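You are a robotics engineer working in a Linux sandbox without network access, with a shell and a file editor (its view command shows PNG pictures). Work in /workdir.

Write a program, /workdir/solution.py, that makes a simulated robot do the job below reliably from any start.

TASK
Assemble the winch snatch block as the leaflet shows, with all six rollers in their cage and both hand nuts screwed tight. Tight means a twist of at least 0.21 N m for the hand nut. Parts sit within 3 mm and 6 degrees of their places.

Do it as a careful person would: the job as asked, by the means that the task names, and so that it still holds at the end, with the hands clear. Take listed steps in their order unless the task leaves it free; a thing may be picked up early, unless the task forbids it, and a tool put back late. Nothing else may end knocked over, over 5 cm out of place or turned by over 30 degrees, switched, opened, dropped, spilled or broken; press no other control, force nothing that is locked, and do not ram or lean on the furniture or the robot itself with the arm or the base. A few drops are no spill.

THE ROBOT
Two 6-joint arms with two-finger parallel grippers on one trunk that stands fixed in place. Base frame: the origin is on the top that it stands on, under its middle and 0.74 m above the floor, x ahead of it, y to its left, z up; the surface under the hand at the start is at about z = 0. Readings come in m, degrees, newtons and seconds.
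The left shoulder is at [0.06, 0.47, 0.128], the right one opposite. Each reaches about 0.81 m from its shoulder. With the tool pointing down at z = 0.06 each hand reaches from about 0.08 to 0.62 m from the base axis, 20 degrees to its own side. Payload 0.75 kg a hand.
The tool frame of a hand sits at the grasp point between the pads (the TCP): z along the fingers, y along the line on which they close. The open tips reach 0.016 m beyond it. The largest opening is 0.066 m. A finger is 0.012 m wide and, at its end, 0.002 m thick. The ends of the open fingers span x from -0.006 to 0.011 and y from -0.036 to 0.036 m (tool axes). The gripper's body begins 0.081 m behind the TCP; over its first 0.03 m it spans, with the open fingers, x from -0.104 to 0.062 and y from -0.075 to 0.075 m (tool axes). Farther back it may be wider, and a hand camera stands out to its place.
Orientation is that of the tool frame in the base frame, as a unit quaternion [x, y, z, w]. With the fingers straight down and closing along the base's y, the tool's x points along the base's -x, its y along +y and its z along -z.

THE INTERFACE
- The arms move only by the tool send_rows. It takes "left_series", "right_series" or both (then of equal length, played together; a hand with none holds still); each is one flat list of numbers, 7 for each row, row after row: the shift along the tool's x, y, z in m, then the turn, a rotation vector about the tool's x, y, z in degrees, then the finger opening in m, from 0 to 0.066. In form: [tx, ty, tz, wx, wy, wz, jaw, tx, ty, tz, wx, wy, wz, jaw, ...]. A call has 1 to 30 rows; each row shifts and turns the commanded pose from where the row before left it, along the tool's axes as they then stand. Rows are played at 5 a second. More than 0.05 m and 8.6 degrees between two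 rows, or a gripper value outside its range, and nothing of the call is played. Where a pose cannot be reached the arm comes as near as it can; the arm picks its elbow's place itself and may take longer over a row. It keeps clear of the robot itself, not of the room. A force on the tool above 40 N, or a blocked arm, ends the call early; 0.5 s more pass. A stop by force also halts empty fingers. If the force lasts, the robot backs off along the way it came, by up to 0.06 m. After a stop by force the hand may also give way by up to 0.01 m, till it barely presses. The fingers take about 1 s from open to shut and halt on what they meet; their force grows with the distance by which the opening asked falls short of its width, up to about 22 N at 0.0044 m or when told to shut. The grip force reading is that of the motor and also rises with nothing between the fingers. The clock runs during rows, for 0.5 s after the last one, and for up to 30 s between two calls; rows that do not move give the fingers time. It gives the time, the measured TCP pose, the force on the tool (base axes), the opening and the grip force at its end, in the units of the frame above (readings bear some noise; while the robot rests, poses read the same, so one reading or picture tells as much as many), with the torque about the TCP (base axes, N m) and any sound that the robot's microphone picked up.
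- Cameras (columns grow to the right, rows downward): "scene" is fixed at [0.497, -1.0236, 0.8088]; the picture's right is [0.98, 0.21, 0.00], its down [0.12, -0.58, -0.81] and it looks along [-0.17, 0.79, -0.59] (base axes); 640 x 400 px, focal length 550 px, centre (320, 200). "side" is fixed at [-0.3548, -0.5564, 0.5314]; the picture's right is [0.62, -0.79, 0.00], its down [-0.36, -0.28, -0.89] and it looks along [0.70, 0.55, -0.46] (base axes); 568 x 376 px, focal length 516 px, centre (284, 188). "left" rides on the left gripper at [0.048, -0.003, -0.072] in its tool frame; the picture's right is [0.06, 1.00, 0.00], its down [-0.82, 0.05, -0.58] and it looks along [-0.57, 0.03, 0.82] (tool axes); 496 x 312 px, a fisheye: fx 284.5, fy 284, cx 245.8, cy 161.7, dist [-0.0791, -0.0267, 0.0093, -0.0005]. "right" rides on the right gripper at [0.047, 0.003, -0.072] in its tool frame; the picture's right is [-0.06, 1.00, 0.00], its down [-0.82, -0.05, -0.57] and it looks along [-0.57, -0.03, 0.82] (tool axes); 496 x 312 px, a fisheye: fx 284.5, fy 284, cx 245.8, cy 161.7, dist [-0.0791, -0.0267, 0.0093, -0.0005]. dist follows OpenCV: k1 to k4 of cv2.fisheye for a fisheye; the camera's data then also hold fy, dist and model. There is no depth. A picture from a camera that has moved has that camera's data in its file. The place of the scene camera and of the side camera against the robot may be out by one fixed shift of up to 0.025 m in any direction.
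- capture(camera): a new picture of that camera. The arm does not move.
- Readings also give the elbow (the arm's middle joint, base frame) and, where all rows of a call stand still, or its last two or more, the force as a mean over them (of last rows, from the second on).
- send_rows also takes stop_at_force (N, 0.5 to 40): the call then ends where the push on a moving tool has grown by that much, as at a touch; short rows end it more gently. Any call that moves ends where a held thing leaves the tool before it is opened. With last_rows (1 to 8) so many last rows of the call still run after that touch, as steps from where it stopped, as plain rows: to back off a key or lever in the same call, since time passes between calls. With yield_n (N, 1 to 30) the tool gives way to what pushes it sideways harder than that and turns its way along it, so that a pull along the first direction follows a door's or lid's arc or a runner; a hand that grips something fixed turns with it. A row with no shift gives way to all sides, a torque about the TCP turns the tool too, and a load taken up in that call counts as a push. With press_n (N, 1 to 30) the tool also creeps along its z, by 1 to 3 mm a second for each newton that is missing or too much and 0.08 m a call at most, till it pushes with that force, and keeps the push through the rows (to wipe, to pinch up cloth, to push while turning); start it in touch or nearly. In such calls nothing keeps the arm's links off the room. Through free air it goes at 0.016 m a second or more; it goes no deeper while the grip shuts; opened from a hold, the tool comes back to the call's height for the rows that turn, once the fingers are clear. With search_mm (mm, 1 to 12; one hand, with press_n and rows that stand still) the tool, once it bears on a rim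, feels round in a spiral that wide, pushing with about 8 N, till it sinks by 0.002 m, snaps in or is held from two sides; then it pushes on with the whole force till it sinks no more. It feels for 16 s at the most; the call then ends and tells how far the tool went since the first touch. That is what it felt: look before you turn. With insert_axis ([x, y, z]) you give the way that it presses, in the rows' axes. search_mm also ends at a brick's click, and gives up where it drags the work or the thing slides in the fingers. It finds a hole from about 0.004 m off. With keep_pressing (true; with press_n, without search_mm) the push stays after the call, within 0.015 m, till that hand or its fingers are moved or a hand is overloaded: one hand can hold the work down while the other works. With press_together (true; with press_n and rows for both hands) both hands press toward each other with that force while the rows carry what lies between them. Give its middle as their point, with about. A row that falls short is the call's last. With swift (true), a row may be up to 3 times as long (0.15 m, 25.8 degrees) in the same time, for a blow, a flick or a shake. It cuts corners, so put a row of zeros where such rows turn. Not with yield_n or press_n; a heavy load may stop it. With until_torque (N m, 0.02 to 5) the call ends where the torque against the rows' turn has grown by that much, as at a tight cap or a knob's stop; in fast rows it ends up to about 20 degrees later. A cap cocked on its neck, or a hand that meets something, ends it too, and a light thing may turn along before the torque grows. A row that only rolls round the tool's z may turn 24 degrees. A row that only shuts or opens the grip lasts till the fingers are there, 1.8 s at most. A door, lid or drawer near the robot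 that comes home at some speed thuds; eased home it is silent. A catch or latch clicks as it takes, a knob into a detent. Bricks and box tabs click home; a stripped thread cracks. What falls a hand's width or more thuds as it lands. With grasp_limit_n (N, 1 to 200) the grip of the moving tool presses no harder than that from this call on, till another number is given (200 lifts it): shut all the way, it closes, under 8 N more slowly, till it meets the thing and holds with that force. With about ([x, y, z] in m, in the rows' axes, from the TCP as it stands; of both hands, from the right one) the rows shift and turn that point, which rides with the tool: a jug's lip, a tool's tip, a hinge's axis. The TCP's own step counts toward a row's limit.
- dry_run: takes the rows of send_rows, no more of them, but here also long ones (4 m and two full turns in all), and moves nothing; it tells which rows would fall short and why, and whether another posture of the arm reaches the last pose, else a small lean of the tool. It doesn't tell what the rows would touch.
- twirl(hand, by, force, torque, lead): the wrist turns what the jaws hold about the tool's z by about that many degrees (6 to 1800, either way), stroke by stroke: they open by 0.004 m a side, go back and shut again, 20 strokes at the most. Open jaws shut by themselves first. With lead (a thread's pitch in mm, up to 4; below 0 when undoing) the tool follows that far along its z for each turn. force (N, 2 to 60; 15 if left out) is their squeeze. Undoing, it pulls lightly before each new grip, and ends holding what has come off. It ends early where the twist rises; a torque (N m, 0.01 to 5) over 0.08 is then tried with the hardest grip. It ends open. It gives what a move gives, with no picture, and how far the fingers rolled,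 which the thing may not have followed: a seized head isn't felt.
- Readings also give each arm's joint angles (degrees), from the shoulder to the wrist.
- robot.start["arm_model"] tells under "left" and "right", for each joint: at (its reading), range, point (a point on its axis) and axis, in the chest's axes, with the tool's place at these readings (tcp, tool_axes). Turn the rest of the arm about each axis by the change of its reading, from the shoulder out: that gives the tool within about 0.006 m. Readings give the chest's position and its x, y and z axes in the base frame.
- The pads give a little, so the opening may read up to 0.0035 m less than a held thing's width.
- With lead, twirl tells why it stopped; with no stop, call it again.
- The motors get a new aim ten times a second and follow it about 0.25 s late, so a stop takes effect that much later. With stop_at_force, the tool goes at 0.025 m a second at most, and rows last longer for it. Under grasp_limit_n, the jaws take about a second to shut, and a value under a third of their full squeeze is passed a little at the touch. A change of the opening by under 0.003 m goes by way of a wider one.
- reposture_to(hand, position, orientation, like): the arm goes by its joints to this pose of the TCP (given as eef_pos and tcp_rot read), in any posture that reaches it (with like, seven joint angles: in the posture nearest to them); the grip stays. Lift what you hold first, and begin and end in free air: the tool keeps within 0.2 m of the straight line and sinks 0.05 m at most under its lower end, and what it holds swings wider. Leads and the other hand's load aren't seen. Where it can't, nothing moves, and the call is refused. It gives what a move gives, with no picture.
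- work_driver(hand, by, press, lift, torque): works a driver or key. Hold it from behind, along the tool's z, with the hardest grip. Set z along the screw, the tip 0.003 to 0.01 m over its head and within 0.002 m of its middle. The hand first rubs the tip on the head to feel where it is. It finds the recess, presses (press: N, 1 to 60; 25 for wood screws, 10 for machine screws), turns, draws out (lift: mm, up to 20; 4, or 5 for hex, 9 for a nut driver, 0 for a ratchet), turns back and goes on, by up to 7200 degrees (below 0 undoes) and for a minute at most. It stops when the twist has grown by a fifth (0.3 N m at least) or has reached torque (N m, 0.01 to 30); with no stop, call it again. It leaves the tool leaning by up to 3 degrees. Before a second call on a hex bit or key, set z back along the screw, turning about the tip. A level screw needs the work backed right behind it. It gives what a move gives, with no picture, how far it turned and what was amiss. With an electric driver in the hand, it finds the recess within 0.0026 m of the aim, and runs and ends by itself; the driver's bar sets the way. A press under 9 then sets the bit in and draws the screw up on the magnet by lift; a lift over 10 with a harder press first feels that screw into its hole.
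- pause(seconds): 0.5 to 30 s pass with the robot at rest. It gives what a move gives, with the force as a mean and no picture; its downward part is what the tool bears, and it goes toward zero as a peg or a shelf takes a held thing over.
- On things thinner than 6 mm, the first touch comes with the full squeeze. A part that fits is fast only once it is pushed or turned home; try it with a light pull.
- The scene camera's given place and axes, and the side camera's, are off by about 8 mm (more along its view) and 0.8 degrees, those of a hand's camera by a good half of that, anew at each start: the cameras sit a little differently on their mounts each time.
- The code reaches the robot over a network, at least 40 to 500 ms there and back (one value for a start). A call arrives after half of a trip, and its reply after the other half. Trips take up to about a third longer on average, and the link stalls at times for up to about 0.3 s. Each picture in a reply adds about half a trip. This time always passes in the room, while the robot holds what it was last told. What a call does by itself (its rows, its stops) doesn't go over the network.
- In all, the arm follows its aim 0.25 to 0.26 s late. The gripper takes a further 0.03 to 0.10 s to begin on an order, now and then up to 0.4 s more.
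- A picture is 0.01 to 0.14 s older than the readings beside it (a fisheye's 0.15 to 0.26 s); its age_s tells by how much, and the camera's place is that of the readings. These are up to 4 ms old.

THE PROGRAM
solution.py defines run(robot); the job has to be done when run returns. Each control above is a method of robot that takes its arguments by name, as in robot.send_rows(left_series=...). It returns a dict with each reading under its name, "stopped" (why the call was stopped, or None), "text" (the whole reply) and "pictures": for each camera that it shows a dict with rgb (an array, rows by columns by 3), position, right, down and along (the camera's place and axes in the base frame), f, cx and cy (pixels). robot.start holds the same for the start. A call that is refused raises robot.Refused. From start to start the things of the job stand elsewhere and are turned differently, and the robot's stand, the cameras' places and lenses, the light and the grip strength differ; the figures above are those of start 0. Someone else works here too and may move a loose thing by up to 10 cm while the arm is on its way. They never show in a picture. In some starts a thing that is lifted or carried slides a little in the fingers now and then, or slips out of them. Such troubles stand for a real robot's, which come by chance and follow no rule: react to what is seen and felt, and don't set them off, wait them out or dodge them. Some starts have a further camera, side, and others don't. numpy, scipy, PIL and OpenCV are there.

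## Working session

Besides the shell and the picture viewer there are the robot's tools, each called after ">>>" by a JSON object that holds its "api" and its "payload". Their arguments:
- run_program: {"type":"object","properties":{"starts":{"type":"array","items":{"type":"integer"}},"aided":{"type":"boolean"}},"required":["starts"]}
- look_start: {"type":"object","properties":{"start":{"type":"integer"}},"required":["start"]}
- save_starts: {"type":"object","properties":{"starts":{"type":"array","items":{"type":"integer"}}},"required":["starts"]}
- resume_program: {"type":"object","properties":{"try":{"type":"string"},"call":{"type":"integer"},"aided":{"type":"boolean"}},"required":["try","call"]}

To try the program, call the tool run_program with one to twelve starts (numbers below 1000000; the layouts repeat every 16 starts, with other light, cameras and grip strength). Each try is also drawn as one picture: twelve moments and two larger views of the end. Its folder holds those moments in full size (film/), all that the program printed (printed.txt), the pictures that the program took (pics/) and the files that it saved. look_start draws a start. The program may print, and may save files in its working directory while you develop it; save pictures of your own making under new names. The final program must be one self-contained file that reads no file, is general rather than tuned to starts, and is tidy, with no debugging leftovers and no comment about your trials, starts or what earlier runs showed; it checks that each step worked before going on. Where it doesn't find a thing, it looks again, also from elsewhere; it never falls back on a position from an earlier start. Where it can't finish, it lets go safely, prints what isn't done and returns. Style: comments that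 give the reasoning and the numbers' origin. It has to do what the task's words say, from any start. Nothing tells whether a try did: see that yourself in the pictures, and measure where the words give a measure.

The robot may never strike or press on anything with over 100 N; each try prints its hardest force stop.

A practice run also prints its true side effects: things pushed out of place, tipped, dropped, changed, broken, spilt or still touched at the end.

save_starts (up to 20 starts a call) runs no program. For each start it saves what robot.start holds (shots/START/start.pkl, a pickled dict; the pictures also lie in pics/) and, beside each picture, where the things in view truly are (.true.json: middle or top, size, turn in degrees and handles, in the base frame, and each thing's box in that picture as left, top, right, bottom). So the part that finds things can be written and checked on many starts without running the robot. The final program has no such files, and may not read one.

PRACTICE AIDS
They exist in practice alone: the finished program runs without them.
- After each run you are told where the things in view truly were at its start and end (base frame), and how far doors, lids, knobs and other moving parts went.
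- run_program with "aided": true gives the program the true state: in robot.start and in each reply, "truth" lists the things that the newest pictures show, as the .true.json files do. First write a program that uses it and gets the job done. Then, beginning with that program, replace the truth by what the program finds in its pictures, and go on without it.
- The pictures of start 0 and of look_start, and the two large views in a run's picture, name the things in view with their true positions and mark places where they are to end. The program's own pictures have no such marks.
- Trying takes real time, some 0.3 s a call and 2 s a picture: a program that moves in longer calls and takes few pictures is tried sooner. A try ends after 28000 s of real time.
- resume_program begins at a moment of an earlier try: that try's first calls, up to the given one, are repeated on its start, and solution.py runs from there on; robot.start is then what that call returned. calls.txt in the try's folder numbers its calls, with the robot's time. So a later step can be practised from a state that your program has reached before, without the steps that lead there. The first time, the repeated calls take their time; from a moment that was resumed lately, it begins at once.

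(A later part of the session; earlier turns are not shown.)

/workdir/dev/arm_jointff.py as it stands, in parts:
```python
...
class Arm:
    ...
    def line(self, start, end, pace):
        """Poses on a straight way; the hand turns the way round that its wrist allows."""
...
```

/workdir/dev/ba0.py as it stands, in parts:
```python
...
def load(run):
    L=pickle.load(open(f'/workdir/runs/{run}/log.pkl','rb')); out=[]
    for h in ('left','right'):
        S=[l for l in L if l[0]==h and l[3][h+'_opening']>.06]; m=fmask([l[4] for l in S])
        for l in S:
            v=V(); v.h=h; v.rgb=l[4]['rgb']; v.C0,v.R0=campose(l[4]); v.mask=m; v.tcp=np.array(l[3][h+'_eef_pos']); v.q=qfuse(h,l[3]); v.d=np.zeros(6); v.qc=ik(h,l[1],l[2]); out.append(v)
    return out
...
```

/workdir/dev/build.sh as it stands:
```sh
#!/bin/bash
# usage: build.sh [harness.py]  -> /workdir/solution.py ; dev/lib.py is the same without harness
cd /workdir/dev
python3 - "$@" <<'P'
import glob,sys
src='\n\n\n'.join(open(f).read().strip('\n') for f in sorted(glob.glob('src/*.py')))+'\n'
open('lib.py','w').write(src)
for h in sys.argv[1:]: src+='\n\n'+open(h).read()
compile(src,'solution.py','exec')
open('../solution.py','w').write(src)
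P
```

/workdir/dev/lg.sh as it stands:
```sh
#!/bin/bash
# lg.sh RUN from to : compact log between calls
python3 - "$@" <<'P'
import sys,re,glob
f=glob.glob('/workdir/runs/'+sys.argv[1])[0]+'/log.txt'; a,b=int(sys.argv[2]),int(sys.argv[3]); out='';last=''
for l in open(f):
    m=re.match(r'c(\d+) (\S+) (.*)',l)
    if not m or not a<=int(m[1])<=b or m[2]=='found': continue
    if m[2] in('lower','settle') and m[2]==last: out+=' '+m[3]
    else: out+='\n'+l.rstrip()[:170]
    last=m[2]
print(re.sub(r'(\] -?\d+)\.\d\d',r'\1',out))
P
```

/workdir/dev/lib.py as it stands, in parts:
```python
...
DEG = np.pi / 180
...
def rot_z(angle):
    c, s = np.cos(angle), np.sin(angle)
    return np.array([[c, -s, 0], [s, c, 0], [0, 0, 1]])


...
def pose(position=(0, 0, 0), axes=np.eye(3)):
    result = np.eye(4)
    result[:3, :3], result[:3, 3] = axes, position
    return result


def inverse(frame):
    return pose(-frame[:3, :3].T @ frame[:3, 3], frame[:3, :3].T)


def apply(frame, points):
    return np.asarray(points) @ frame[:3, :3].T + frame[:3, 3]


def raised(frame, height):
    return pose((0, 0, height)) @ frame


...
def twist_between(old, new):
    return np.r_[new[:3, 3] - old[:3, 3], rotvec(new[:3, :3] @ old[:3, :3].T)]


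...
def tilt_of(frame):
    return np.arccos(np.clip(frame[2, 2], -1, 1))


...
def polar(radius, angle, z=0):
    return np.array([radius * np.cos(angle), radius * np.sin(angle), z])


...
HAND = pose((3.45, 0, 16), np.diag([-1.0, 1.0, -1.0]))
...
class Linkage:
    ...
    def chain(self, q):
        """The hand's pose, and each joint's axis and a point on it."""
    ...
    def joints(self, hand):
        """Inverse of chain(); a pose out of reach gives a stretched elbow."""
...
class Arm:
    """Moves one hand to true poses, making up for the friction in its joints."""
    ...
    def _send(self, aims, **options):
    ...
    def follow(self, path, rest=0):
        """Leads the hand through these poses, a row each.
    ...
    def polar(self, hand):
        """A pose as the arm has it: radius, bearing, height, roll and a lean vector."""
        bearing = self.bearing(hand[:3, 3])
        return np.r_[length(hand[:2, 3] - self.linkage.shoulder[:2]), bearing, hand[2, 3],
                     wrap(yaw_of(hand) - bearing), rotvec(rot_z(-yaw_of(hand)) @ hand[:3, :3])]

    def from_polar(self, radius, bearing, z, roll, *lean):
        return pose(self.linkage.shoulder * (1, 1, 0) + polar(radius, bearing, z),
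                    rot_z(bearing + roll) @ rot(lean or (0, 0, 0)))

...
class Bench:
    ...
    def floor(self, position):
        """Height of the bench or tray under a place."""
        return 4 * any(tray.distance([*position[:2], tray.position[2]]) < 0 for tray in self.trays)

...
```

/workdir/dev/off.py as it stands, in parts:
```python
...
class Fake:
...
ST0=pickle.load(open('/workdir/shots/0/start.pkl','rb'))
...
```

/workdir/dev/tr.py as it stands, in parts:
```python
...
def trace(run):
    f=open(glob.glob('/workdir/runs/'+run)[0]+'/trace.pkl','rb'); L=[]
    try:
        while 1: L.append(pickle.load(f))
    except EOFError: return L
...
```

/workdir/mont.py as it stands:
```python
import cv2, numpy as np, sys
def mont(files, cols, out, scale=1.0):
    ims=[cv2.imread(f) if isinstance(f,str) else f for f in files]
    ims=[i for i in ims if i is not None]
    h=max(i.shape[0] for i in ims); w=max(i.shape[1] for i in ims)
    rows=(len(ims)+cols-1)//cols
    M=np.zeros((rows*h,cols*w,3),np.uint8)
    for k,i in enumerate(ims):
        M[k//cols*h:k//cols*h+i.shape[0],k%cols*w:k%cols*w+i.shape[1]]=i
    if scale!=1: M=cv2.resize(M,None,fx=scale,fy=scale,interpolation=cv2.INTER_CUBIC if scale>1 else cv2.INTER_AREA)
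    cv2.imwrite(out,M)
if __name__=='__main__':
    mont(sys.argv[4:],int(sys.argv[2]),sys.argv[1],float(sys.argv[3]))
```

```bash
cd /workdir && cat dev/tr.py; ./py dev/tr.py 012_start1 217 234;  ./py dev/tr.py 012_start1 295 304; ./py dev/tr.py 012_start1 332 342
```

```text
from off import *
def trace(run):
    f=open(glob.glob('/workdir/runs/'+run)[0]+'/trace.pkl','rb'); L=[]
    try:
        while 1: L.append(pickle.load(f))
    except EOFError: return L
if __name__=='__main__':
    L=trace(sys.argv[1]); R=list(map(int,sys.argv[2:]))
    for p,(c,side,a,q,h,F,o,ld) in zip(L,L[1:]):
        if any(x<=c<=y for x,y in zip(R[::2],R[1::2])):
            f=lambda v,k=2:' '.join(f'{x:{k+3}.{k}f}' for x in v)
            print(c,side[0],'lag',f((a-q)[[0,1,2,4]]/DEG),'| dq',f((q-p[3])[[0,1,2,4]]/DEG),'| d',f((h[:3,3]-p[4][:3,3])@rot_z(q[0]),1),'| F',f(F@rot_z(q[0]),0))
217 l lag  0.02  0.28 -0.07  0.18 | dq  0.17  0.87  0.07  0.03 | d -1.2  0.1 -6.3 | F  -9  -0  -3
219 l lag -0.39  0.38  0.55 -0.31 | dq -0.06  0.18  0.42 -1.19 | d  1.9 -1.1 -3.3 | F   2   0   4
221 l lag -0.18  0.30  0.52 -0.23 | dq -0.23  0.19  0.41 -0.32 | d -1.4 -0.2 -3.2 | F   4   0   3
222 l lag  0.35  0.46  0.67 -0.42 | dq  0.02  0.00  0.13 -0.30 | d  0.3  0.2 -0.7 | F   2  -1   4
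223 l lag  0.21  0.64  0.54 -0.42 | dq  0.32  0.03  0.35 -0.30 | d -0.9  1.3 -1.8 | F   3  -0   4
224 l lag -0.15  0.77  0.27  0.11 | dq -0.10  0.19  0.32 -0.86 | d  1.1 -1.2 -2.9 | F   2   1   4
225 l lag -0.21  0.91  0.08  0.05 | dq  0.02  0.22  0.19  0.09 | d -1.7  0.5 -2.4 | F   2   0   4
226 l lag -0.18  0.77  0.03  0.12 | dq -0.08  0.47  0.09 -0.54 | d  1.0  0.0 -3.7 | F   3   1   4
227 l lag -0.04  0.65  0.21  0.01 | dq -0.06  0.28  0.11 -0.47 | d  0.7 -0.1 -2.5 | F   2  -0   4
228 l lag -0.15  0.72  0.36 -0.23 | dq  0.45  0.02  0.26 -0.30 | d -0.4  1.9 -1.3 | F   2  -1   4
229 l lag -0.17  0.54  0.58 -0.50 | dq -0.69  0.35  0.04 -0.20 | d  0.0 -3.1 -2.7 | F   2   1   4
230 l lag  0.13  0.60 -0.03  0.37 | dq  0.35  0.00  1.07 -1.60 | d -0.6  0.7 -5.0 | F   0  -1   3
231 l lag -0.10  0.79 -0.18  0.11 | dq  0.05  0.30 -0.15  0.27 | d -0.5  0.5 -1.3 | F  -4  -0   2
232 l lag -0.22  0.56 -0.06  0.08 | dq -0.18  0.47 -0.01 -0.34 | d  0.6  0.2 -3.3 | F  -6  -0   1
233 l lag  0.02  0.73  0.26 -0.37 | dq  0.10  0.19  0.23 -0.69 | d  0.9 -0.2 -2.4 | F  -1  -1   5
234 l lag -0.06  0.56  0.37 -0.35 | dq -0.05  0.56  0.40 -0.88 | d -0.1 -0.1 -5.7 | F  -2  -0   6
295 l lag -0.01 -2.29  1.90 -0.73 | dq  2.27 39.91 -61.41 19.85 | d 182.3 21.8 -30.5 | F  24   0   3
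297 l lag  0.03 -0.37  1.57 -0.98 | dq  0.26  3.50 -2.27  1.05 | d -0.4  1.7 -23.4 | F -26  -0  -2
298 l lag -0.28 -2.83  2.56 -1.54 | dq -0.16  0.24  1.75 -2.13 | d  0.9 -1.1 -11.6 | F  24  -0   0
300 l lag -0.14 -2.28  0.79 -0.27 | dq -0.14 -0.55  1.77 -1.27 | d -1.3 -0.5 -3.7 | F  29   0   1
301 l lag -0.02  0.20  1.17 -0.40 | dq  0.32  0.21 -0.58 -0.50 | d  3.8  2.1  0.9 | F   6  -1   4
302 l lag -0.30 -0.31  2.22 -1.00 | dq -0.26  0.88 -0.81  0.62 | d -0.8 -3.0 -4.7 | F   5   0   5
303 l lag -0.09 -1.48  1.34 -0.53 | dq  0.00  0.10  2.60 -1.85 | d -4.0  2.0 -14.5 | F  18  -0   1
304 l lag -0.10 -1.46  1.30 -0.50 | dq  0.01 -0.01  0.05 -0.03 | d -0.0  0.1 -0.1 | F  -6  -1   0
333 l lag  0.01 -1.23  3.31 -1.87 | dq 13.69 44.23 -69.37 15.07 | d 231.9 102.0 -28.8 | F -26   1  -4
335 l lag  0.11 -2.95  1.65 -0.78 | dq  0.21 -2.72 11.69 -9.21 | d -5.1  4.2 -33.5 | F  27  -0  -1
337 l lag  0.03 -2.65  1.32 -0.49 | dq  0.08 -0.30  0.34 -0.29 | d  0.2  0.9  1.4 | F   7  -0  -3
338 l lag -0.05 -0.25  1.03 -0.62 | dq -0.49  0.66 -0.57 -0.26 | d  2.2 -5.2 -3.5 | F -24   1  -2
339 l lag  0.24 -0.65  2.32 -1.14 | dq  0.31  0.82 -1.11 -0.17 | d  3.7  2.8 -2.1 | F  -5  -0   1
340 l lag  0.04 -1.08  1.48 -0.79 | dq -0.02 -0.24  2.38 -1.22 | d -5.0 -1.1 -10.7 | F  14   1   2
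341 l lag -0.01 -0.74  0.81 -0.26 | dq -0.10  0.14  0.25 -1.20 | d  3.1  0.4 -2.1 | F  14   0   2
342 l lag  0.09 -0.75  0.84 -0.43 | dq -0.10  0.01 -0.03  0.17 | d -0.5  0.1 -0.0 | F  -7   1  -0
```

```bash
cd /workdir && for s in 2 3 6; do echo == $s; grep -E "SHORT|SEATED|!!|Setback" runs/012_start$s/log.txt | cut -c1-150; done; dev/lg.sh 012_start3 195 215 | cut -c1-400;  dev/lg.sh 012_start6 165 215 | cut -c1-400
```

```text
== 2
c116 SHORT washer 0 12.85
c124 SEATED v35 washer s0.75 [307.8 121.2 7.6][0.1 -0.1 -99.6] [-0.2 -0.2 7.9][0.1 0.1 0.0]
c162 SHORT sheave 0 12.18
c170 SEATED v42 sheave s0.65 [308.0 119.3 11.4][0.3 0.3 -99.5] [0.6 0.1 11.6][-0.4 0.2 -0.0]
c241 SHORT inner race 0 11.12
    raise Setback(f"the {part.shape.name} has slipped")
<run_path>.Setback: the inner race has slipped
== 3
c118 SHORT washer 0 12.52
c126 SEATED v35 washer s0.53 [334.0 126.1 7.8][0.0 -0.3 -90.6] [0.1 -0.5 8.1][0.3 0.0 0.0]
c165 SHORT sheave 0 12.44
c173 SEATED v42 sheave s0.64 [335.2 125.5 11.7][0.1 0.0 -90.5] [0.2 0.3 12.0][-0.0 0.1 -0.0]
    raise Setback(f"the fingers met something on their way round the {part.shape.name}")
<run_path>.Setback: the fingers met something on their way round the inner race
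== 6
c89 SHORT washer 0 15.23
c97 SEATED v31 washer s0.88 [205.8 23.6 8.2][0.1 -0.1 7.1] [0.4 -0.1 8.3][0.0 -0.1 -0.0]
c135 SHORT sheave 0 12.69
c143 SEATED v38 sheave s0.75 [204.7 24.1 11.3][-0.3 0.4 6.7] [0.1 -0.1 11.5][-0.2 0.4 -0.0]
c179 SHORT inner race 0 10.46
    raise Setback(f"the {part.shape.name} has slipped")
<run_path>.Setback: the inner race has slipped

c197 lower [-0.1 -0.1 -1.5] 2 [0.1 0.1 -0.7] -0 [-1.3 -0.1 -0.5] -1
c203 fetch inner race s0.52 [170.1 11.3 0.0][0.0 0.0 -119.9] left 3.34
c206 sighted v47 inner race s0.58 [168.8 10.8 -0.1][0.0 -0.0 -119.9]
c210 sighted v48 inner race s0.49 [169.3 10.0 -0.8][0.0 0.0 -119.9]
c212 lower [0.9 -0.2 -14.2] 3 [0.0 -0.1 -9.5] 4

c165 lower [-0.9 -0.1 -12.3] 4 [0.8 -1.3 -5.0] 3 [-1.1 0.2 -3.1] 4 [0.3 0.4 1.8] 4
c169 held v43 inner race s0.52 [206.3 23.3 49.2][0.2 0.0 7.2] inhand [-0.9 -0.4 -9.1][0.1 -0.2 -60.0] 31
c169 block v43 lower cheek s0.55 [205.7 24.0 -0.1][0.0 0.0 6.8]
c170 lower [1.3 -0.4 -9.6] 1 [1.7 0.6 -5.8] 1 [-3.1 -0.3 -3.6] 0 [-0.7 -0.0 -0.2] 1 [-0.1 0.2 -23.2] 0 [-0.1 0.2 -18.9] 3 [0.0 0.2 -14.7] 4 [0.8 0.3 -10.0] 2 [0.3 -0.3 -4.3] 4 [-0.3 0.1 0.5] 11
c179 SHORT inner race 0 10.46
c180 held v44 inner race s0.30 [205.5 24.1 10.4][0.3 -0.0 6.5] inhand [-1.2 -0.0 -9.1][0.1 -0.2 -60.0] 31
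```

```bash
cd /workdir && ls runs; ls runs/005*; cat dev/h_ctl.py | head -40; ./py - <<'E'
from off import *
r=pickle.load(open('/workdir/runs/012_start1/view050.pkl','rb'))
np.set_printoptions(precision=7)
for k,v in r['reply'].items():
    if 'right' not in k: print(k,v)
E
```

```text
002_start0
003_start0
003_start3
004_start10
004_start14
004_start2
005_start0
006_start1
006_start10
007_start1
007_start10
007_start23
008_start0
008_start1
009_start0
009_start1
010_start0
010_start1
010_start10
011_start0
011_start12
011_start2
011_start6
012_start1
012_start2
012_start3
012_start6
calls.txt
film
film.png
log.pkl
pics
printed.txt
solution.py
import pickle
def run(robot):
    arms=[Arm(robot,s) for s in ('left','right')]; log=[]
    arms[1].move(pose((330,-470,230)))
    a=arms[0]; rng=np.random.default_rng(int(abs(a.read[0,3])*100))
    for k in range(24):
        mode=k%4
        r=rng.uniform(300,560); az=-rng.uniform(35,60)*DEG
        h=pose(a.linkage.shoulder*[1,1,0]+rot_z(az)@[r,0,110],rot_z(az+rng.uniform(-.6,.6)))
        rec=[]
        def note(g): rec.append((g,a.aim.copy(),a.read.copy()))
        a.lead[:]=0
        def correct(g,gain=1): a.lead+=gain*(g[:3,3]-a.hand[:3,3])
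        try:
            if mode==0:
                a.move(raised(h,40),h); note(h)
                for i in range(8):
                    m=h[:3,3]-a.hand[:3,3]; m[2]=min(m[2],0); a.lead+=m; a.follow([h]); note(h)
            if mode==1:
                g=raised(h,16); a.move(raised(h,50),g); note(g)
                for i in range(8):
                    correct(g); g=raised(g,-2); a.follow([g]); note(g)
            if mode==2:
                t=rot_z(az)[:,1]
                g=pose(3*t)@raised(h,16); a.move(pose(10*t)@raised(h,50),g); note(g)
                for i in range(8):
                    correct(g); g=pose(t*(1 if i==0 else 0))@raised(h,14-2*i); a.follow([g]); note(g)
            if mode==3:
                t=rot_z(az)[:,1]
                g=raised(h,16); a.move(raised(h,50),g); note(g)
                for i in range(8):
                    if i: correct(g)
                    g=raised(g,-2); a.follow([pose(t*x)@g for x in (3,-2.5,2,-1.6,1.2,-.8,0)]); note(g)
        except Setback as e: print(e)
        log.append((mode,az,r,rec))
    pickle.dump((robot.start['arm_model'],log),open('ctl.pkl','wb'))
stopped None
clock 331.6
left_eef_pos [0.2049, 0.1074, 0.0971]
left_tcp_rot [0.238, 0.97, -0.006, -0.04]
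left_wrist_force [-4.1, 8.3, -2.6]
left_torque [-0.23, -0.18, 0.02]
left_opening 0.0305
left_grip_force 27.2
left_joint angles [66.2, 11.9, 0.0, 100.2, 4.3, 70.2, 37.0]
left_elbow [0.109, 0.3599, 0.409]
left joints allow a turn about the tool's z of [210.0, -130.0]
chest position [0.0001, -0.0001, 0.1279]
chest axes [[1.0, 0.0, 0.0], [0.0, 1.0, 0.0], [0.0, 0.0, 1.0]]
```

```bash
cd /workdir && cat > dev/h_ik.py <<'E'
import pickle
def run(robot):
    arms=[Arm(robot,s) for s in ('left','right')]; log=[]
    a=arms[0]
    def go(tag,*aims):
        a._send(list(aims)); log.append((tag,a.aim.copy(),a.read.copy(),{k:v for k,v in a.reply.items() if k.startswith(('left','clock'))}))
    for r in (380,520):
        top=a.from_polar(r,-50*DEG,150,0)
        go('move',*[a.from_polar(*p) for p in np.linspace(a.polar(a.aim),a.polar(raised(top,30)),12)[1:]])
        go('move',*[raised(top,z) for z in (20,10,0)])
        for i in range(30): go('down1',raised(top,-i-1))
        for i in range(12): go('down3',raised(top,-30-3*(i+1)))
        for i in range(22): go('up3',raised(top,-66+3*(i+1)))
        go('move',*[raised(top,z) for z in (10,20,30,20,10,0)])
        for i in range(20): go('wig',*[raised(top,-1.5*(i+f))@pose(axes=rot_z(w*DEG)) for f,w in((.5,2),(1,0))])
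        p=a.polar(a.aim)
        for d in np.r_[1:11,9:-11:-1]: go('tang',pose(rot_z(p[1])@(0,.5*d,0))@a.from_polar(*p))
        for d in np.r_[1:9,7:-9:-1]: go('rad',pose(rot_z(p[1])@(1.5*d,-5,0))@a.from_polar(*p))
    pickle.dump((robot.start['arm_model'],log),open('ctl.pkl','wb'))
E
dev/build.sh h_ik.py
```

```text
(no output)
```

>>> {"api": "run_program", "payload": {"starts": [1]}}

```text
start 1: the program ran to its end; ended at 240 s after 282 calls; force stops 0; side effects: none; picture: runs/013_start1/film.png
truly, at the start (base frame, m): lower cheek middle [0.242, 0.11, 0.031], turned 14.0 degrees; thrust washer middle [0.333, -0.133, 0.014], turned -90.0 degrees; thrust washer middle [0.333, -0.211, 0.014], turned -90.0 degrees; inner race middle [0.625, -0.188, 0.011], turned 90.0 degrees; rope sheave middle [0.3, 0.401, 0.015], turned -91.0 degrees; roller cage middle [0.445, 0.144, 0.01], turned -150.0 degrees; steel roller middle [0.493, -0.127, 0.014], turned -105.0 degrees; steel roller middle [0.404, -0.247, 0.014], turned 69.0 degrees; steel roller middle [0.179, -0.279, 0.01], turned 33.0 degrees; steel roller middle [0.456, -0.004, 0.01], turned -126.0 degrees; steel roller middle [0.303, -0.057, 0.01], turned -43.0 degrees; steel roller middle [0.187, -0.369, 0.01], turned 76.0 degrees; spacer bush middle [0.628, -0.258, 0.015], turned 166.0 degrees; anchor eye middle [0.469, -0.206, 0.012], turned -90.0 degrees; upper cheek middle [0.434, 0.357, 0.024], turned -91.0 degrees; hand nut middle [0.442, 0.048, 0.009], turned 16.0 degrees
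truly, at the end (base frame, m): lower cheek middle [0.242, 0.11, 0.031], turned 14.0 degrees; thrust washer middle [0.333, -0.133, 0.014], turned -90.0 degrees; thrust washer middle [0.333, -0.211, 0.014], turned -90.0 degrees; inner race middle [0.625, -0.188, 0.011], turned 90.0 degrees; rope sheave middle [0.3, 0.401, 0.015], turned -91.0 degrees; roller cage middle [0.445, 0.144, 0.01], turned -150.0 degrees; steel roller middle [0.493, -0.127, 0.014], turned -105.0 degrees; steel roller middle [0.404, -0.247, 0.014], turned 69.0 degrees; steel roller middle [0.179, -0.279, 0.01], turned 33.0 degrees; steel roller middle [0.456, -0.004, 0.01], turned -126.0 degrees; steel roller middle [0.303, -0.057, 0.01], turned -43.0 degrees; steel roller middle [0.187, -0.369, 0.01], turned 76.0 degrees; spacer bush middle [0.628, -0.258, 0.015], turned 166.0 degrees; anchor eye middle [0.469, -0.206, 0.012], turned -90.0 degrees; upper cheek middle [0.434, 0.357, 0.024], turned -91.0 degrees; hand nut middle [0.442, 0.048, 0.009], turned 16.0 degrees
```

```bash
cd /workdir && cat > dev/plot.py <<'E'
import numpy as np,cv2
COL=[(0,0,255),(0,160,0),(255,0,0),(0,160,200),(200,0,200),(0,0,0)]
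def plot(panels,out='/workdir/v/p.png',W=1400,H=150,marks=()):
    ims=[]
    for name,Y,*lim in panels:
        Y=np.array(Y,float).reshape(len(Y),-1); lo,hi=lim or (np.nanpercentile(Y,1),np.nanpercentile(Y,99)); im=np.full((H,W,3),255,np.uint8)
        X=np.linspace(40,W-5,len(Y)); f=lambda y:H-8-(y-lo)/(hi-lo+1e-9)*(H-16)
        st=10**np.floor(np.log10(hi-lo)); st=st/5 if (hi-lo)/st<1.5 else st/2 if (hi-lo)/st<4 else st
        for y in np.arange(np.ceil(lo/st),hi/st+1e-9)*st: cv2.line(im,(40,int(f(y))),(W,int(f(y))),(215,)*3); cv2.putText(im,f'{y:g}',(0,int(f(y))+4),0,.35,(0,0,0))
        for i,t in marks: cv2.line(im,(int(X[i]),0),(int(X[i]),H),(160,)*3); cv2.putText(im,t,(int(X[i]),H-2),0,.35,(0,0,0))
        for k in range(Y.shape[1]):
            P=np.c_[X,np.clip(f(Y[:,k]),-5,H+5)].astype(np.int32); cv2.polylines(im,[P],False,COL[k],1,cv2.LINE_AA)
            for p in P: cv2.circle(im,tuple(map(int,p)),1,COL[k],-1)
        cv2.putText(im,name,(45,12),0,.45,(0,0,0)); im[-1]=0; ims.append(im)
    cv2.imwrite(out,np.vstack(ims))
E
./py - <<'E'
from off import *; from plot import plot
m,L=pickle.load(open('/workdir/runs/013_start1/ctl.pkl','rb')); a=Arm(Fake(ST0),'left'); K=a.linkage
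A=np.array([K.joints(l[1]) for l in L]); Q=np.array([K.joints(l[2]) for l in L])
E=np.array([(l[2][:3,3]-l[1][:3,3])@rot_z(q[0]) for l,q in zip(L,Q)]); R=np.array([twist_between(l[1],l[2])[3:]@rot_z(q[0])/DEG for l,q in zip(L,Q)])
T=[]
for l,q in zip(L,Q):
    h,ax,pt=K.chain(q); tcp=(h@inverse(HAND))[:3,3]; J=np.vstack([np.cross(ax,tcp-pt).T/1000,ax.T]); T.append(-J.T@np.r_[l[3]['left_wrist_force'],l[3]['left_torque']])
T=np.array(T); lag=(A-Q)/DEG; kp=np.array([43,265,227,78,37,10.4])
mk=[(i,l[0]) for i,l in enumerate(L) if i==0 or L[i-1][0]!=l[0]]
plot([('pos err r t z',E),('rot err about r t z',R)]+[(f'lag{j} / torque',np.c_[lag[:,j],T[:,j]/kp[j]/DEG]) for j in(0,1,2,3,4)],marks=mk,H=140)
E
```

```text
(no output)
```

View /workdir/v/p.png

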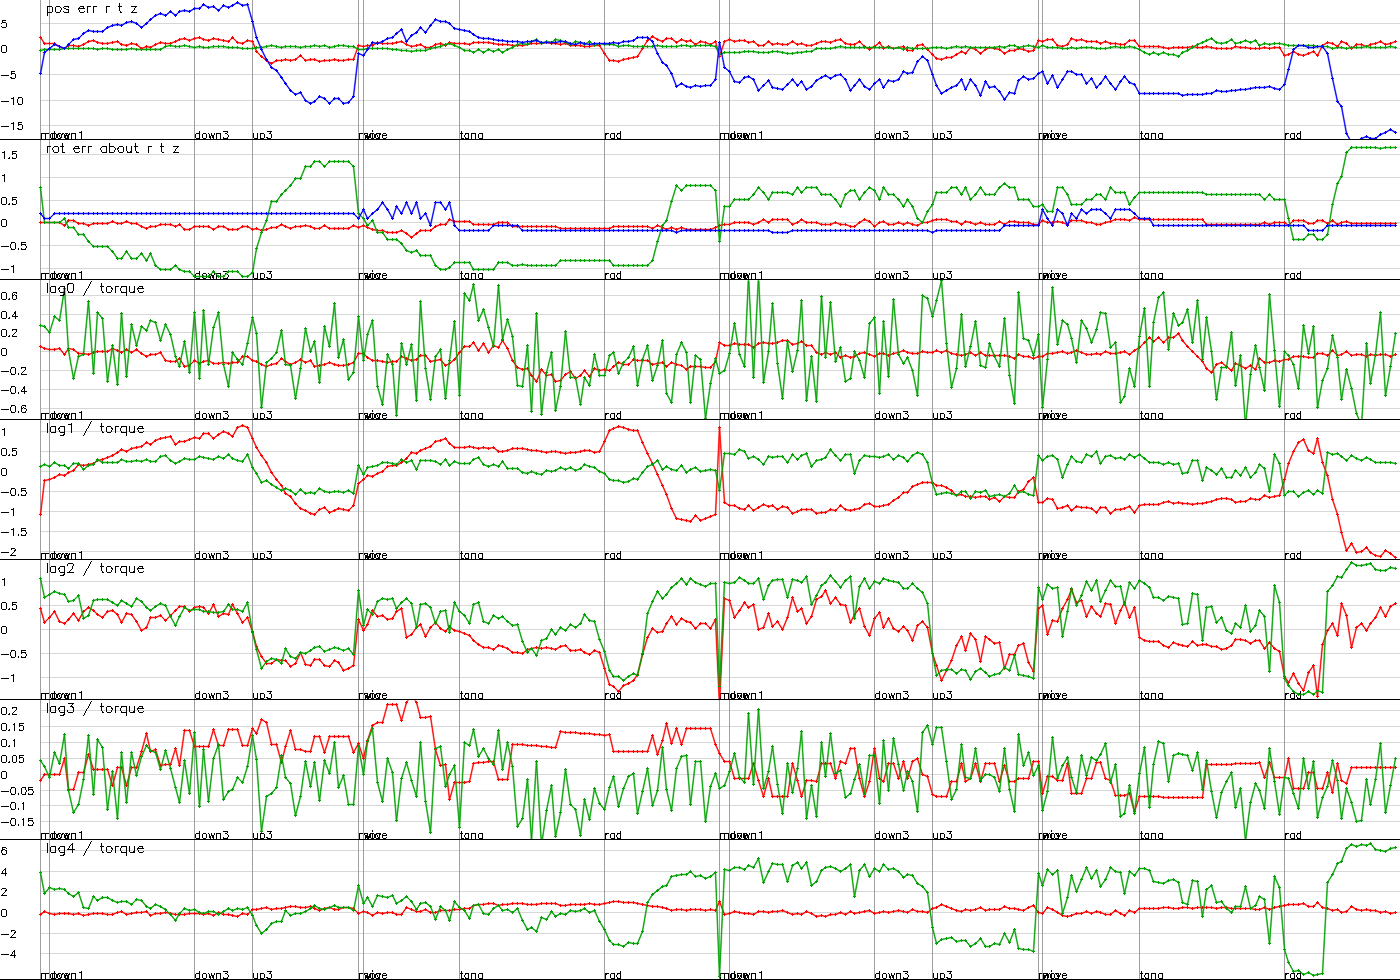

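```bash
cd /workdir
cat >> dev/plot.py <<'E'
def scatter(panels,out='/workdir/v/p.png',S=460,cols=3):
    ims=[]
    for name,x,y,c in panels:
        x,y=np.array(x,float),np.array(y,float); im=np.full((S,S,3),255,np.uint8); L=[np.percentile(v,[.3,99.7]) for v in(x,y)]
        f=lambda v,k:(30+(v-L[0][0])/np.ptp(L[0])*(S-40)) if k==0 else S-20-(v-L[1][0])/np.ptp(L[1])*(S-30)
        for k in(0,1):
            lo,hi=L[k]; st=10**np.floor(np.log10(hi-lo)); st=st/5 if (hi-lo)/st<1.5 else st/2 if (hi-lo)/st<4 else st
            for v in np.arange(np.ceil(lo/st),hi/st+1e-9)*st:
                p=int(f(v,k)); cv2.line(im,*(((p,0),(p,S)) if k==0 else((0,p),(S,p))),(220,)*3); cv2.putText(im,f'{v:g}',(p,S-4) if k==0 else(0,p),0,.35,(0,0,0))
        for a,b,k in zip(x,y,c): cv2.circle(im,(int(f(a,0)),int(f(b,1))),2,COL[int(k)%6],-1)
        cv2.putText(im,name,(45,12),0,.45,(0,0,0)); ims.append(im)
    ims+=[ims[0]*0]*(-len(ims)%cols); cv2.imwrite(out,np.vstack([np.hstack(ims[i:i+cols]) for i in range(0,len(ims),cols)]))
E
cat > dev/fitlag.py <<'E'
from tr import *; from plot import *
K=Arm(Fake(ST0),'left').linkage
def torq(q):
    hand,axes,points=K.chain(q); middles=[(points[1]+points[2])/2,(points[2]+points[3])/2,apply(hand,(0,0,125))]
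    levers=np.array([sum(m-points[j] for m in middles[min(j,3)-1:]) for j in range(1,5)])
    return np.r_[0,0.008*(axes[1:5,1]*levers[:,0]-axes[1:5,0]*levers[:,1]),0]
D=[]
runs=[r.split('/')[-2] for p in sys.argv[1:] for r in sorted(glob.glob(f'/workdir/runs/{p}/trace.pkl'))]
for i,r in enumerate(runs):
    L=trace(r)
    for p,l in zip(L,L[1:]):
        if p[1]==l[1] and not l[7] and tilt_of(l[4])<.1: D.append((2*i+(l[1]=='left'),torq(l[3]),(l[2]-l[3])/DEG,(l[3]-p[3])/DEG))
I,T,G,Q=map(np.array,zip(*D)); print(runs,len(I))
scatter([(f'j{j}',T[:,j],G[:,j],np.where(abs(Q[:,j])<.2,5,np.where(abs(Q[:,j])>6,np.where(Q[:,j]>0,3,4),np.where(Q[:,j]>0,0,2)))) for j in(1,2,4)])
E
./py dev/fitlag.py '010*' '011*'
```

```text
['011_start0', '011_start12', '011_start2', '011_start6'] 65
```

View /workdir/v/p.png

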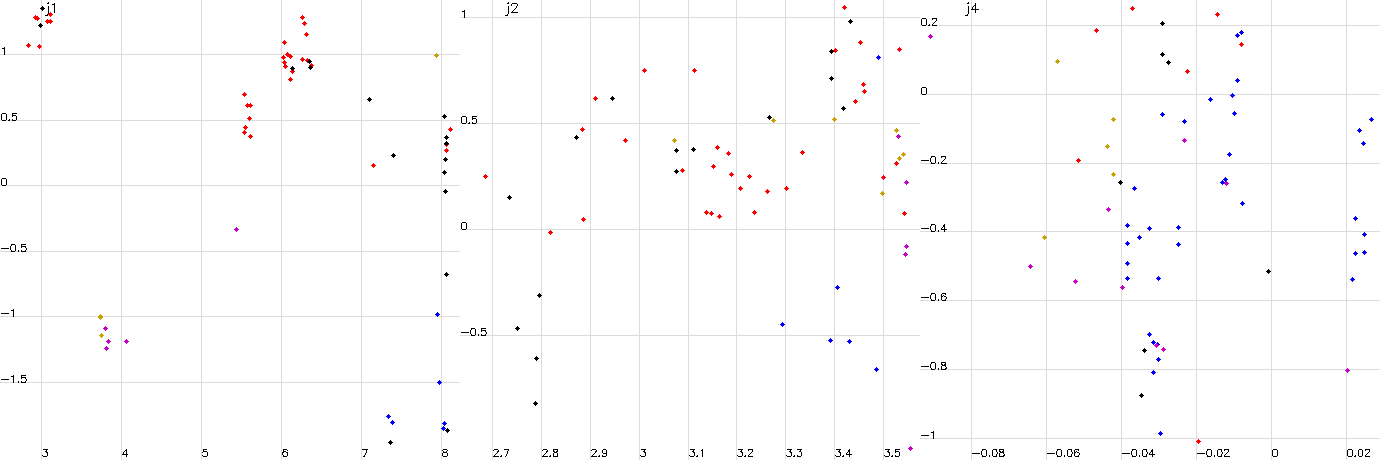

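```bash
cd /workdir && cat > dev/h_ik.py <<'E'
def main(robot):
    arms=[Arm(robot,s) for s in ('left','right')]; rng=np.random.default_rng(int(abs(arms[0].read[0,3])*100))
    def go(a,*aims): a._send(list(aims))
    def to(a,p): go(a,*[a.from_polar(*p) for p in np.linspace(a.polar(a.aim),a.polar(p),14)[1:]])
    to(arms[1],arms[1].from_polar(300,0,200,0))
    for a in arms:
        for r in (260,320,380,430,480,520,550,575):
            top=a.from_polar(r,(-30 if a.side=='left' else 30)*DEG*(.3 if r>450 else 1),95,rng.uniform(-1.6,1.6)); to(a,top); q=a.linkage.joints(top)
            d=np.array([.5,2.2,1.3,.7,-1,.5])*DEG
            for s in(-1,1,-1,1): go(a,*[a.linkage.chain(q+f*s*d-np.array([0,.4,0,0,0,0])*DEG)[0] for f in(.5,.75,1)])
        to(a,a.from_polar(300,0,200,0))
E
dev/build.sh h_base.py h_ik.py
```

```text
(no output)
```

>>> {"api": "run_program", "payload": {"starts": [1,2,3,6]}}

```text
start 1: the program ran to its end; ended at 139 s after 83 calls; force stops 0; side effects: none; picture: runs/014_start1/film.png
truly, at the start (base frame, m): lower cheek middle [0.242, 0.11, 0.031], turned 14.0 degrees; thrust washer middle [0.333, -0.133, 0.014], turned -90.0 degrees; thrust washer middle [0.333, -0.211, 0.014], turned -90.0 degrees; inner race middle [0.625, -0.188, 0.011], turned 90.0 degrees; rope sheave middle [0.3, 0.401, 0.015], turned -91.0 degrees; roller cage middle [0.445, 0.144, 0.01], turned -150.0 degrees; steel roller middle [0.493, -0.127, 0.014], turned -105.0 degrees; steel roller middle [0.404, -0.247, 0.014], turned 69.0 degrees; steel roller middle [0.179, -0.279, 0.01], turned 33.0 degrees; steel roller middle [0.456, -0.004, 0.01], turned -126.0 degrees; steel roller middle [0.303, -0.057, 0.01], turned -43.0 degrees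; steel roller middle [0.187, -0.369, 0.01], turned 76.0 degrees; spacer bush middle [0.628, -0.258, 0.015], turned 166.0 degrees; anchor eye middle [0.469, -0.206, 0.012], turned -90.0 degrees; upper cheek middle [0.434, 0.357, 0.024], turned -91.0 degrees; hand nut middle [0.442, 0.048, 0.009], turned 16.0 degrees
truly, at the end (base frame, m): lower cheek middle [0.242, 0.11, 0.031], turned 14.0 degrees; thrust washer middle [0.333, -0.133, 0.014], turned -90.0 degrees; thrust washer middle [0.333, -0.211, 0.014], turned -90.0 degrees; inner race middle [0.625, -0.188, 0.011], turned 90.0 degrees; rope sheave middle [0.3, 0.401, 0.015], turned -91.0 degrees; roller cage middle [0.445, 0.144, 0.01], turned -150.0 degrees; steel roller middle [0.493, -0.127, 0.014], turned -105.0 degrees; steel roller middle [0.404, -0.247, 0.014], turned 69.0 degrees; steel roller middle [0.179, -0.279, 0.01], turned 33.0 degrees; steel roller middle [0.456, -0.004, 0.01], turned -126.0 degrees; steel roller middle [0.303, -0.057, 0.01], turned -43.0 degrees; steel roller middle [0.187, -0.369, 0.01], turned 76.0 degrees; spacer bush middle [0.628, -0.258, 0.015], turned 166.0 degrees; anchor eye middle [0.469, -0.206, 0.012], turned -90.0 degrees; upper cheek middle [0.434, 0.357, 0.024], turned -91.0 degrees; hand nut middle [0.442, 0.048, 0.009], turned 16.0 degrees

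start 2: the program ran to its end; ended at 92 s after 42 calls; force stops 1, the hardest at 40 N; side effects: none; picture: runs/014_start2/film.png
truly, at the start (base frame, m): lower cheek middle [0.301, 0.083, 0.031], turned -100.0 degrees; thrust washer middle [0.333, -0.133, 0.014], turned -90.0 degrees; thrust washer middle [0.333, -0.211, 0.014], turned -90.0 degrees; inner race middle [0.43, -0.034, 0.011], turned 90.0 degrees; rope sheave middle [0.291, 0.385, 0.015], turned -89.0 degrees; roller cage middle [0.451, 0.102, 0.01], turned 83.0 degrees; steel roller middle [0.574, -0.237, 0.01], turned -124.0 degrees; steel roller middle [0.485, -0.301, 0.014], turned -4.0 degrees; steel roller middle [0.197, -0.131, 0.01], turned 97.0 degrees; steel roller middle [0.181, 0.055, 0.01], turned 176.0 degrees; steel roller middle [0.228, -0.157, 0.01], turned -6.0 degrees; steel roller middle [0.326, -0.379, 0.01], turned 169.0 degrees; spacer bush middle [0.418, 0.177, 0.015], turned 161.0 degrees; anchor eye middle [0.469, -0.206, 0.012], turned -90.0 degrees; upper cheek middle [0.504, 0.371, 0.024], turned -1.0 degrees; hand nut middle [0.176, -0.276, 0.009], turned -124.0 degrees
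truly, at the end (base frame, m): lower cheek middle [0.301, 0.083, 0.031], turned -100.0 degrees; thrust washer middle [0.333, -0.133, 0.014], turned -90.0 degrees; thrust washer middle [0.333, -0.211, 0.014], turned -90.0 degrees; inner race middle [0.43, -0.034, 0.011], turned 90.0 degrees; rope sheave middle [0.291, 0.385, 0.015], turned -89.0 degrees; roller cage middle [0.451, 0.102, 0.01], turned 83.0 degrees; steel roller middle [0.574, -0.237, 0.01], turned -124.0 degrees; steel roller middle [0.485, -0.301, 0.014], turned -4.0 degrees; steel roller middle [0.197, -0.131, 0.01], turned 97.0 degrees; steel roller middle [0.181, 0.055, 0.01], turned 176.0 degrees; steel roller middle [0.228, -0.157, 0.01], turned -6.0 degrees; steel roller middle [0.326, -0.379, 0.01], turned 169.0 degrees; spacer bush middle [0.418, 0.177, 0.015], turned 161.0 degrees; anchor eye middle [0.469, -0.206, 0.012], turned -90.0 degrees; upper cheek middle [0.504, 0.371, 0.024], turned -1.0 degrees; hand nut middle [0.176, -0.276, 0.009], turned -124.0 degrees
HARNESS CAUGHT <run_path>.Setback: the left arm stopped: stopped in row 3 (left hand): the force on the tool passed its limit at 40 N (the readings are from after the stop); the commanded pose is now the measured one

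start 3: the program ran to its end; ended at 69 s after 37 calls; force stops 1, the hardest at 53 N; side effects: block leaflet is still touched; picture: runs/014_start3/film.png
truly, at the start (base frame, m): lower cheek middle [0.335, 0.09, 0.031], turned -91.0 degrees; thrust washer middle [0.333, -0.133, 0.014], turned -90.0 degrees; thrust washer middle [0.333, -0.211, 0.014], turned -90.0 degrees; inner race middle [0.478, -0.018, 0.011], turned -174.0 degrees; rope sheave middle [0.297, 0.342, 0.015], turned -89.0 degrees; roller cage middle [0.213, 0.106, 0.01], turned -101.0 degrees; steel roller middle [0.445, 0.106, 0.01], turned 69.0 degrees; steel roller middle [0.462, -0.311, 0.014], turned -32.0 degrees; steel roller middle [0.224, -0.013, 0.01], turned 63.0 degrees; steel roller middle [0.33, -0.286, 0.014], turned 121.0 degrees; steel roller middle [0.324, -0.315, 0.014], turned -41.0 degrees; steel roller middle [0.192, -0.092, 0.01], turned -38.0 degrees; spacer bush middle [0.467, -0.1, 0.019], turned -101.0 degrees; anchor eye middle [0.457, -0.191, 0.012], turned -136.0 degrees; upper cheek middle [0.429, 0.366, 0.024], turned -89.0 degrees; hand nut middle [0.471, 0.061, 0.009], turned 110.0 degrees
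truly, at the end (base frame, m): lower cheek middle [0.335, 0.09, 0.031], turned -91.0 degrees; thrust washer middle [0.333, -0.133, 0.014], turned -90.0 degrees; thrust washer middle [0.333, -0.211, 0.014], turned -90.0 degrees; inner race middle [0.478, -0.018, 0.011], turned -174.0 degrees; rope sheave middle [0.297, 0.342, 0.015], turned -89.0 degrees; roller cage middle [0.213, 0.106, 0.01], turned -101.0 degrees; steel roller middle [0.445, 0.106, 0.01], turned 69.0 degrees; steel roller middle [0.462, -0.311, 0.014], turned -32.0 degrees; steel roller middle [0.224, -0.013, 0.01], turned 63.0 degrees; steel roller middle [0.33, -0.286, 0.014], turned 121.0 degrees; steel roller middle [0.324, -0.315, 0.014], turned -41.0 degrees; steel roller middle [0.192, -0.092, 0.01], turned -38.0 degrees; spacer bush middle [0.467, -0.1, 0.019], turned -101.0 degrees; anchor eye middle [0.457, -0.191, 0.012], turned -136.0 degrees; upper cheek middle [0.429, 0.366, 0.024], turned -89.0 degrees; hand nut middle [0.471, 0.061, 0.009], turned 110.0 degrees
HARNESS CAUGHT <run_path>.Setback: the left arm stopped: stopped in row 4 (left hand): the force on the tool passed its limit at 53 N (the readings are from after the stop); the commanded pose is now the measured one

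start 6: the program ran to its end; ended at 144 s after 81 calls; force stops 0; side effects: none; picture: runs/014_start6/film.png
truly, at the start (base frame, m): lower cheek middle [0.243, 0.03, 0.031], turned 7.0 degrees; thrust washer middle [0.333, -0.133, 0.014], turned -90.0 degrees; thrust washer middle [0.333, -0.211, 0.014], turned -90.0 degrees; inner race middle [0.316, -0.284, 0.015], turned 149.0 degrees; rope sheave middle [0.303, 0.397, 0.015], turned -90.0 degrees; roller cage middle [0.179, 0.202, 0.01], turned 78.0 degrees; steel roller middle [0.471, -0.02, 0.01], turned 91.0 degrees; steel roller middle [0.404, -0.217, 0.014], turned -159.0 degrees; steel roller middle [0.405, -0.156, 0.014], turned -94.0 degrees; steel roller middle [0.176, -0.104, 0.01], turned 25.0 degrees; steel roller middle [0.309, -0.376, 0.01], turned 30.0 degrees; steel roller middle [0.18, -0.248, 0.01], turned 55.0 degrees; spacer bush middle [0.466, 0.135, 0.015], turned 67.0 degrees; anchor eye middle [0.469, -0.206, 0.012], turned -90.0 degrees; upper cheek middle [0.437, 0.354, 0.024], turned -90.0 degrees; hand nut middle [0.417, 0.028, 0.009], turned -165.0 degrees
truly, at the end (base frame, m): lower cheek middle [0.243, 0.03, 0.031], turned 7.0 degrees; thrust washer middle [0.333, -0.133, 0.014], turned -90.0 degrees; thrust washer middle [0.333, -0.211, 0.014], turned -90.0 degrees; inner race middle [0.316, -0.284, 0.015], turned 149.0 degrees; rope sheave middle [0.303, 0.397, 0.015], turned -90.0 degrees; roller cage middle [0.179, 0.202, 0.01], turned 78.0 degrees; steel roller middle [0.471, -0.02, 0.01], turned 91.0 degrees; steel roller middle [0.404, -0.217, 0.014], turned -159.0 degrees; steel roller middle [0.405, -0.156, 0.014], turned -94.0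 degrees; steel roller middle [0.176, -0.104, 0.01], turned 25.0 degrees; steel roller middle [0.309, -0.376, 0.01], turned 30.0 degrees; steel roller middle [0.18, -0.248, 0.01], turned 55.0 degrees; spacer bush middle [0.466, 0.135, 0.015], turned 67.0 degrees; anchor eye middle [0.469, -0.206, 0.012], turned -90.0 degrees; upper cheek middle [0.437, 0.354, 0.024], turned -90.0 degrees; hand nut middle [0.417, 0.028, 0.009], turned -165.0 degrees
HARNESS CAUGHT <run_path>.Setback: the right arm stopped: pose out of reach
```

```bash
cd /workdir && ./py dev/fitlag.py '014*'; ./py dev/tr.py 014_start2 27 42; ./py dev/tr.py 014_start1 32 42
```

```text
['014_start1', '014_start2', '014_start3', '014_start6'] 233
```

View /workdir/v/p.png

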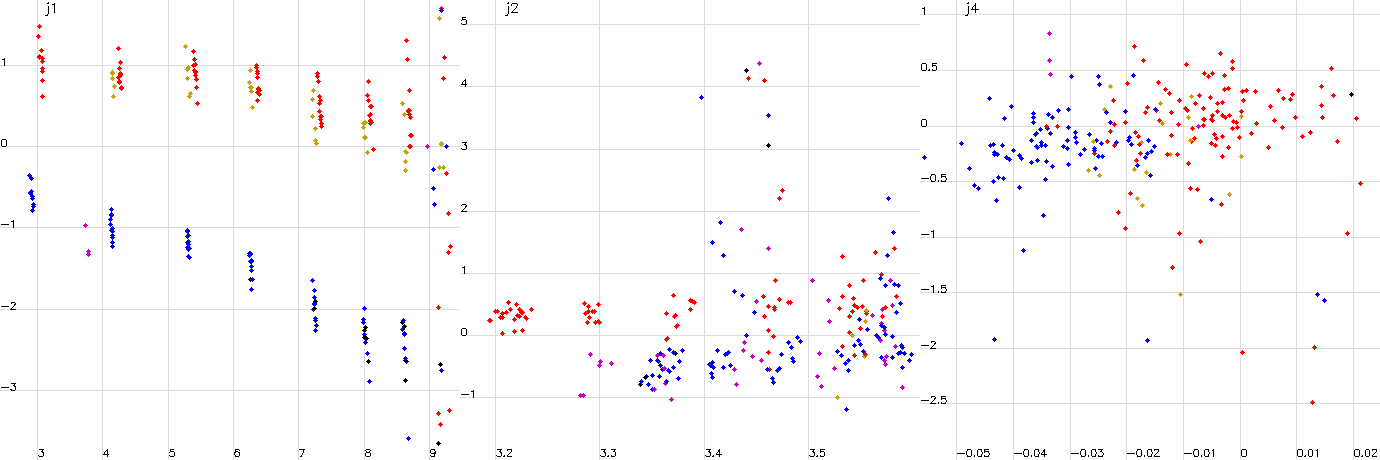

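```bash
cd /workdir && ./py - <<'E'
from tr import *
for run,sl in(('014_start2',np.s_[21:]),('014_start1',np.s_[31:41]),('014_start6',np.s_[31:41])):
    L=trace(run); a=Arm(Fake(ST0),'left'); print(run)
    for c,side,A,q,h,F,o,ld in L[sl]:
        print(a.polar(h)[[0,2]].round(),'lag',((A-q)[[1,2,4]]/DEG).round(1),'err',((h-a.linkage.chain(A)[0])[:3,3]@rot_z(q[0])).round(1),'F',(F@rot_z(q[0])).round(),'bend',round((q[2]-a.linkage.crank)/DEG))
E
```

```text
014_start2
[477.  96.] lag [ 0.6 -0.8  0.2] err [-3.  -4.5  0.3] F [-9. -0. -1.] bend 64
[480. 105.] lag [-2.  -0.4 -0.1] err [ -2.9  -0.7 -19.2] F [ 4.  0. -5.] bend 63
[476.  78.] lag [ 0.9 -0.5  0.4] err [-0.3 -5.6  4.5] F [3. 0. 4.] bend 65
[479. 104.] lag [-1.6 -1.2  0.5] err [ -4.1  -0.5 -20.3] F [ 1.  0. -6.] bend 63
[475.  79.] lag [ 0.9 -0.3 -0.1] err [-1.  -3.9  5.5] F [ 2. -0.  4.] bend 65
[518.  96.] lag [ 0.3 -0.3 -0.1] err [-1.9 -0.8  0.5] F [-18.   1.  -3.] bend 49
[520. 103.] lag [-2.3 -0.3 -0.1] err [ -2.1  -0.1 -22.4] F [ 1.  0. -7.] bend 48
[518.  77.] lag [ 0.3  0.4 -0.1] err [ 1.4 -3.8  4.5] F [ 3. -1.  4.] bend 50
[521. 103.] lag [-2.3 -0.2 -0. ] err [ -1.4   0.4 -22.3] F [ 7.  2. -4.] bend 48
[517.  77.] lag [ 0.6  0.1 -0.2] err [-0.1 -4.6  5.1] F [-1.  0.  2.] bend 50
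[548.  96.] lag [ 0.5 -0.8  0.3] err [-1.8 -1.7  0.4] F [-21.   1.  -4.] bend 34
[549. 103.] lag [-2.2 -0.5  0. ] err [ -2.1   0.3 -23.8] F [ 7.  1. -4.] bend 32
[549.  78.] lag [ 0.4  0.5 -0.2] err [ 1.3 -5.7  6.2] F [4. 0. 8.] bend 34
[550. 104.] lag [-2.3 -0.3  0.1] err [ -1.3   0.1 -23.5] F [13.  0. -2.] bend 32
[548.  77.] lag [ 0.4  0.3 -0.3] err [ 0.6 -5.2  5.4] F [-18.   0.   2.] bend 34
[573. 104.] lag [ 0.   1.7 -1.5] err [-1.5 -5.7  8.6] F [-26.   2.   4.] bend 3
[574. 128.] lag [-0.7  1.5 -1. ] err [-0.7 -2.6  0.1] F [-5.  0.  1.] bend 2
[580. 109.] lag [ 1.7  4.3 -1.6] err [  5.6 -10.2  38.3] F [-16.  -0.  19.] bend 2
[574. 112.] lag [-3.4  3.8 -2. ] err [ -0.4  -0.1 -15.4] F [9. 1. 1.] bend 0
[580. 108.] lag [ 1.7  4.1 -1.5] err [  5.6 -11.2  37.4] F [-6.  0. 23.] bend 2
[568. 103.] lag [0. 0. 0.] err [-0.1 -0.  -0.3] F [-22.   1.  -3.] bend 18
014_start1
[550.  96.] lag [-0.2  0.5 -0.4] err [0.3 1.6 0.6] F [-23.   2.  -5.] bend 32
[553. 108.] lag [-2.9  1.7 -1. ] err [  1.3   1.7 -19.2] F [-5.  1. -6.] bend 30
[551.  77.] lag [ 0.1  1.  -0.1] err [ 3.7 -2.2  6.1] F [1. 0. 4.] bend 33
[553. 104.] lag [-3.6  2.2 -1.3] err [  2.    0.4 -23.2] F [-2. -1. -6.] bend 29
[550.  78.] lag [-0.   1.3 -0.8] err [ 2.4 -1.2  6.6] F [ 4. -0.  5.] bend 33
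[578. 102.] lag [ 0.   1.4 -0.3] err [2.6 1.  7.2] F [-6.  1.  5.] bend 5
[575. 128.] lag [-0.3  0.7 -0.5] err [-0.1  0.8  0.6] F [-6. -0.  2.] bend 4
[579.  93.] lag [ 1.1  2.3 -0.7] err [ 4.8  0.1 22.6] F [-16.   5.  12.] bend 5
[575. 132.] lag [-0.5  1.8 -1. ] err [0.4 1.2 3.9] F [-6.  1.  1.] bend 3
[577.  88.] lag [-0.3  4.1 -1.9] err [ 3.4 -2.9 17.1] F [-5.  3. 13.] bend 3
014_start6
[550.  97.] lag [-0.1  0.4 -0.4] err [0.1 0.9 1.6] F [-22.  -0.  -5.] bend 32
[551. 105.] lag [-2.3  0.  -0.2] err [ -0.7   2.2 -22.1] F [10.  0. -3.] bend 31
[549.  77.] lag [ 0.4  0.3 -0.3] err [ 1.1 -2.7  6. ] F [ 4. -0.  5.] bend 33
[550. 105.] lag [-2.3  0.1 -0.3] err [ -0.9   1.2 -21.6] F [21.  1.  2.] bend 31
[549.  77.] lag [ 0.4  0.4 -0.2] err [ 1.2 -3.6  5.7] F [ 4. -0.  4.] bend 33
[575.  97.] lag [ 1.6 -2.8  1.5] err [-0.2  1.5  1.5] F [-17.   1.  -1.] bend 9
[574. 111.] lag [-2.   0.6 -0.7] err [ -1.3   2.4 -16.5] F [-3.  0. -5.] bend 4
[575.  73.] lag [-0.8  2.2 -1.1] err [ 1.1 -2.7  2.8] F [-11.  -1.  -0.] bend 5
[574. 102.] lag [-2.8  0.4 -0.3] err [ -0.5   2.3 -25.7] F [ 3.  1. -6.] bend 4
[574.  73.] lag [-1.3  3.1 -1.9] err [-0.2 -2.6  2.5] F [-11.  -0.   0.] bend 4
```

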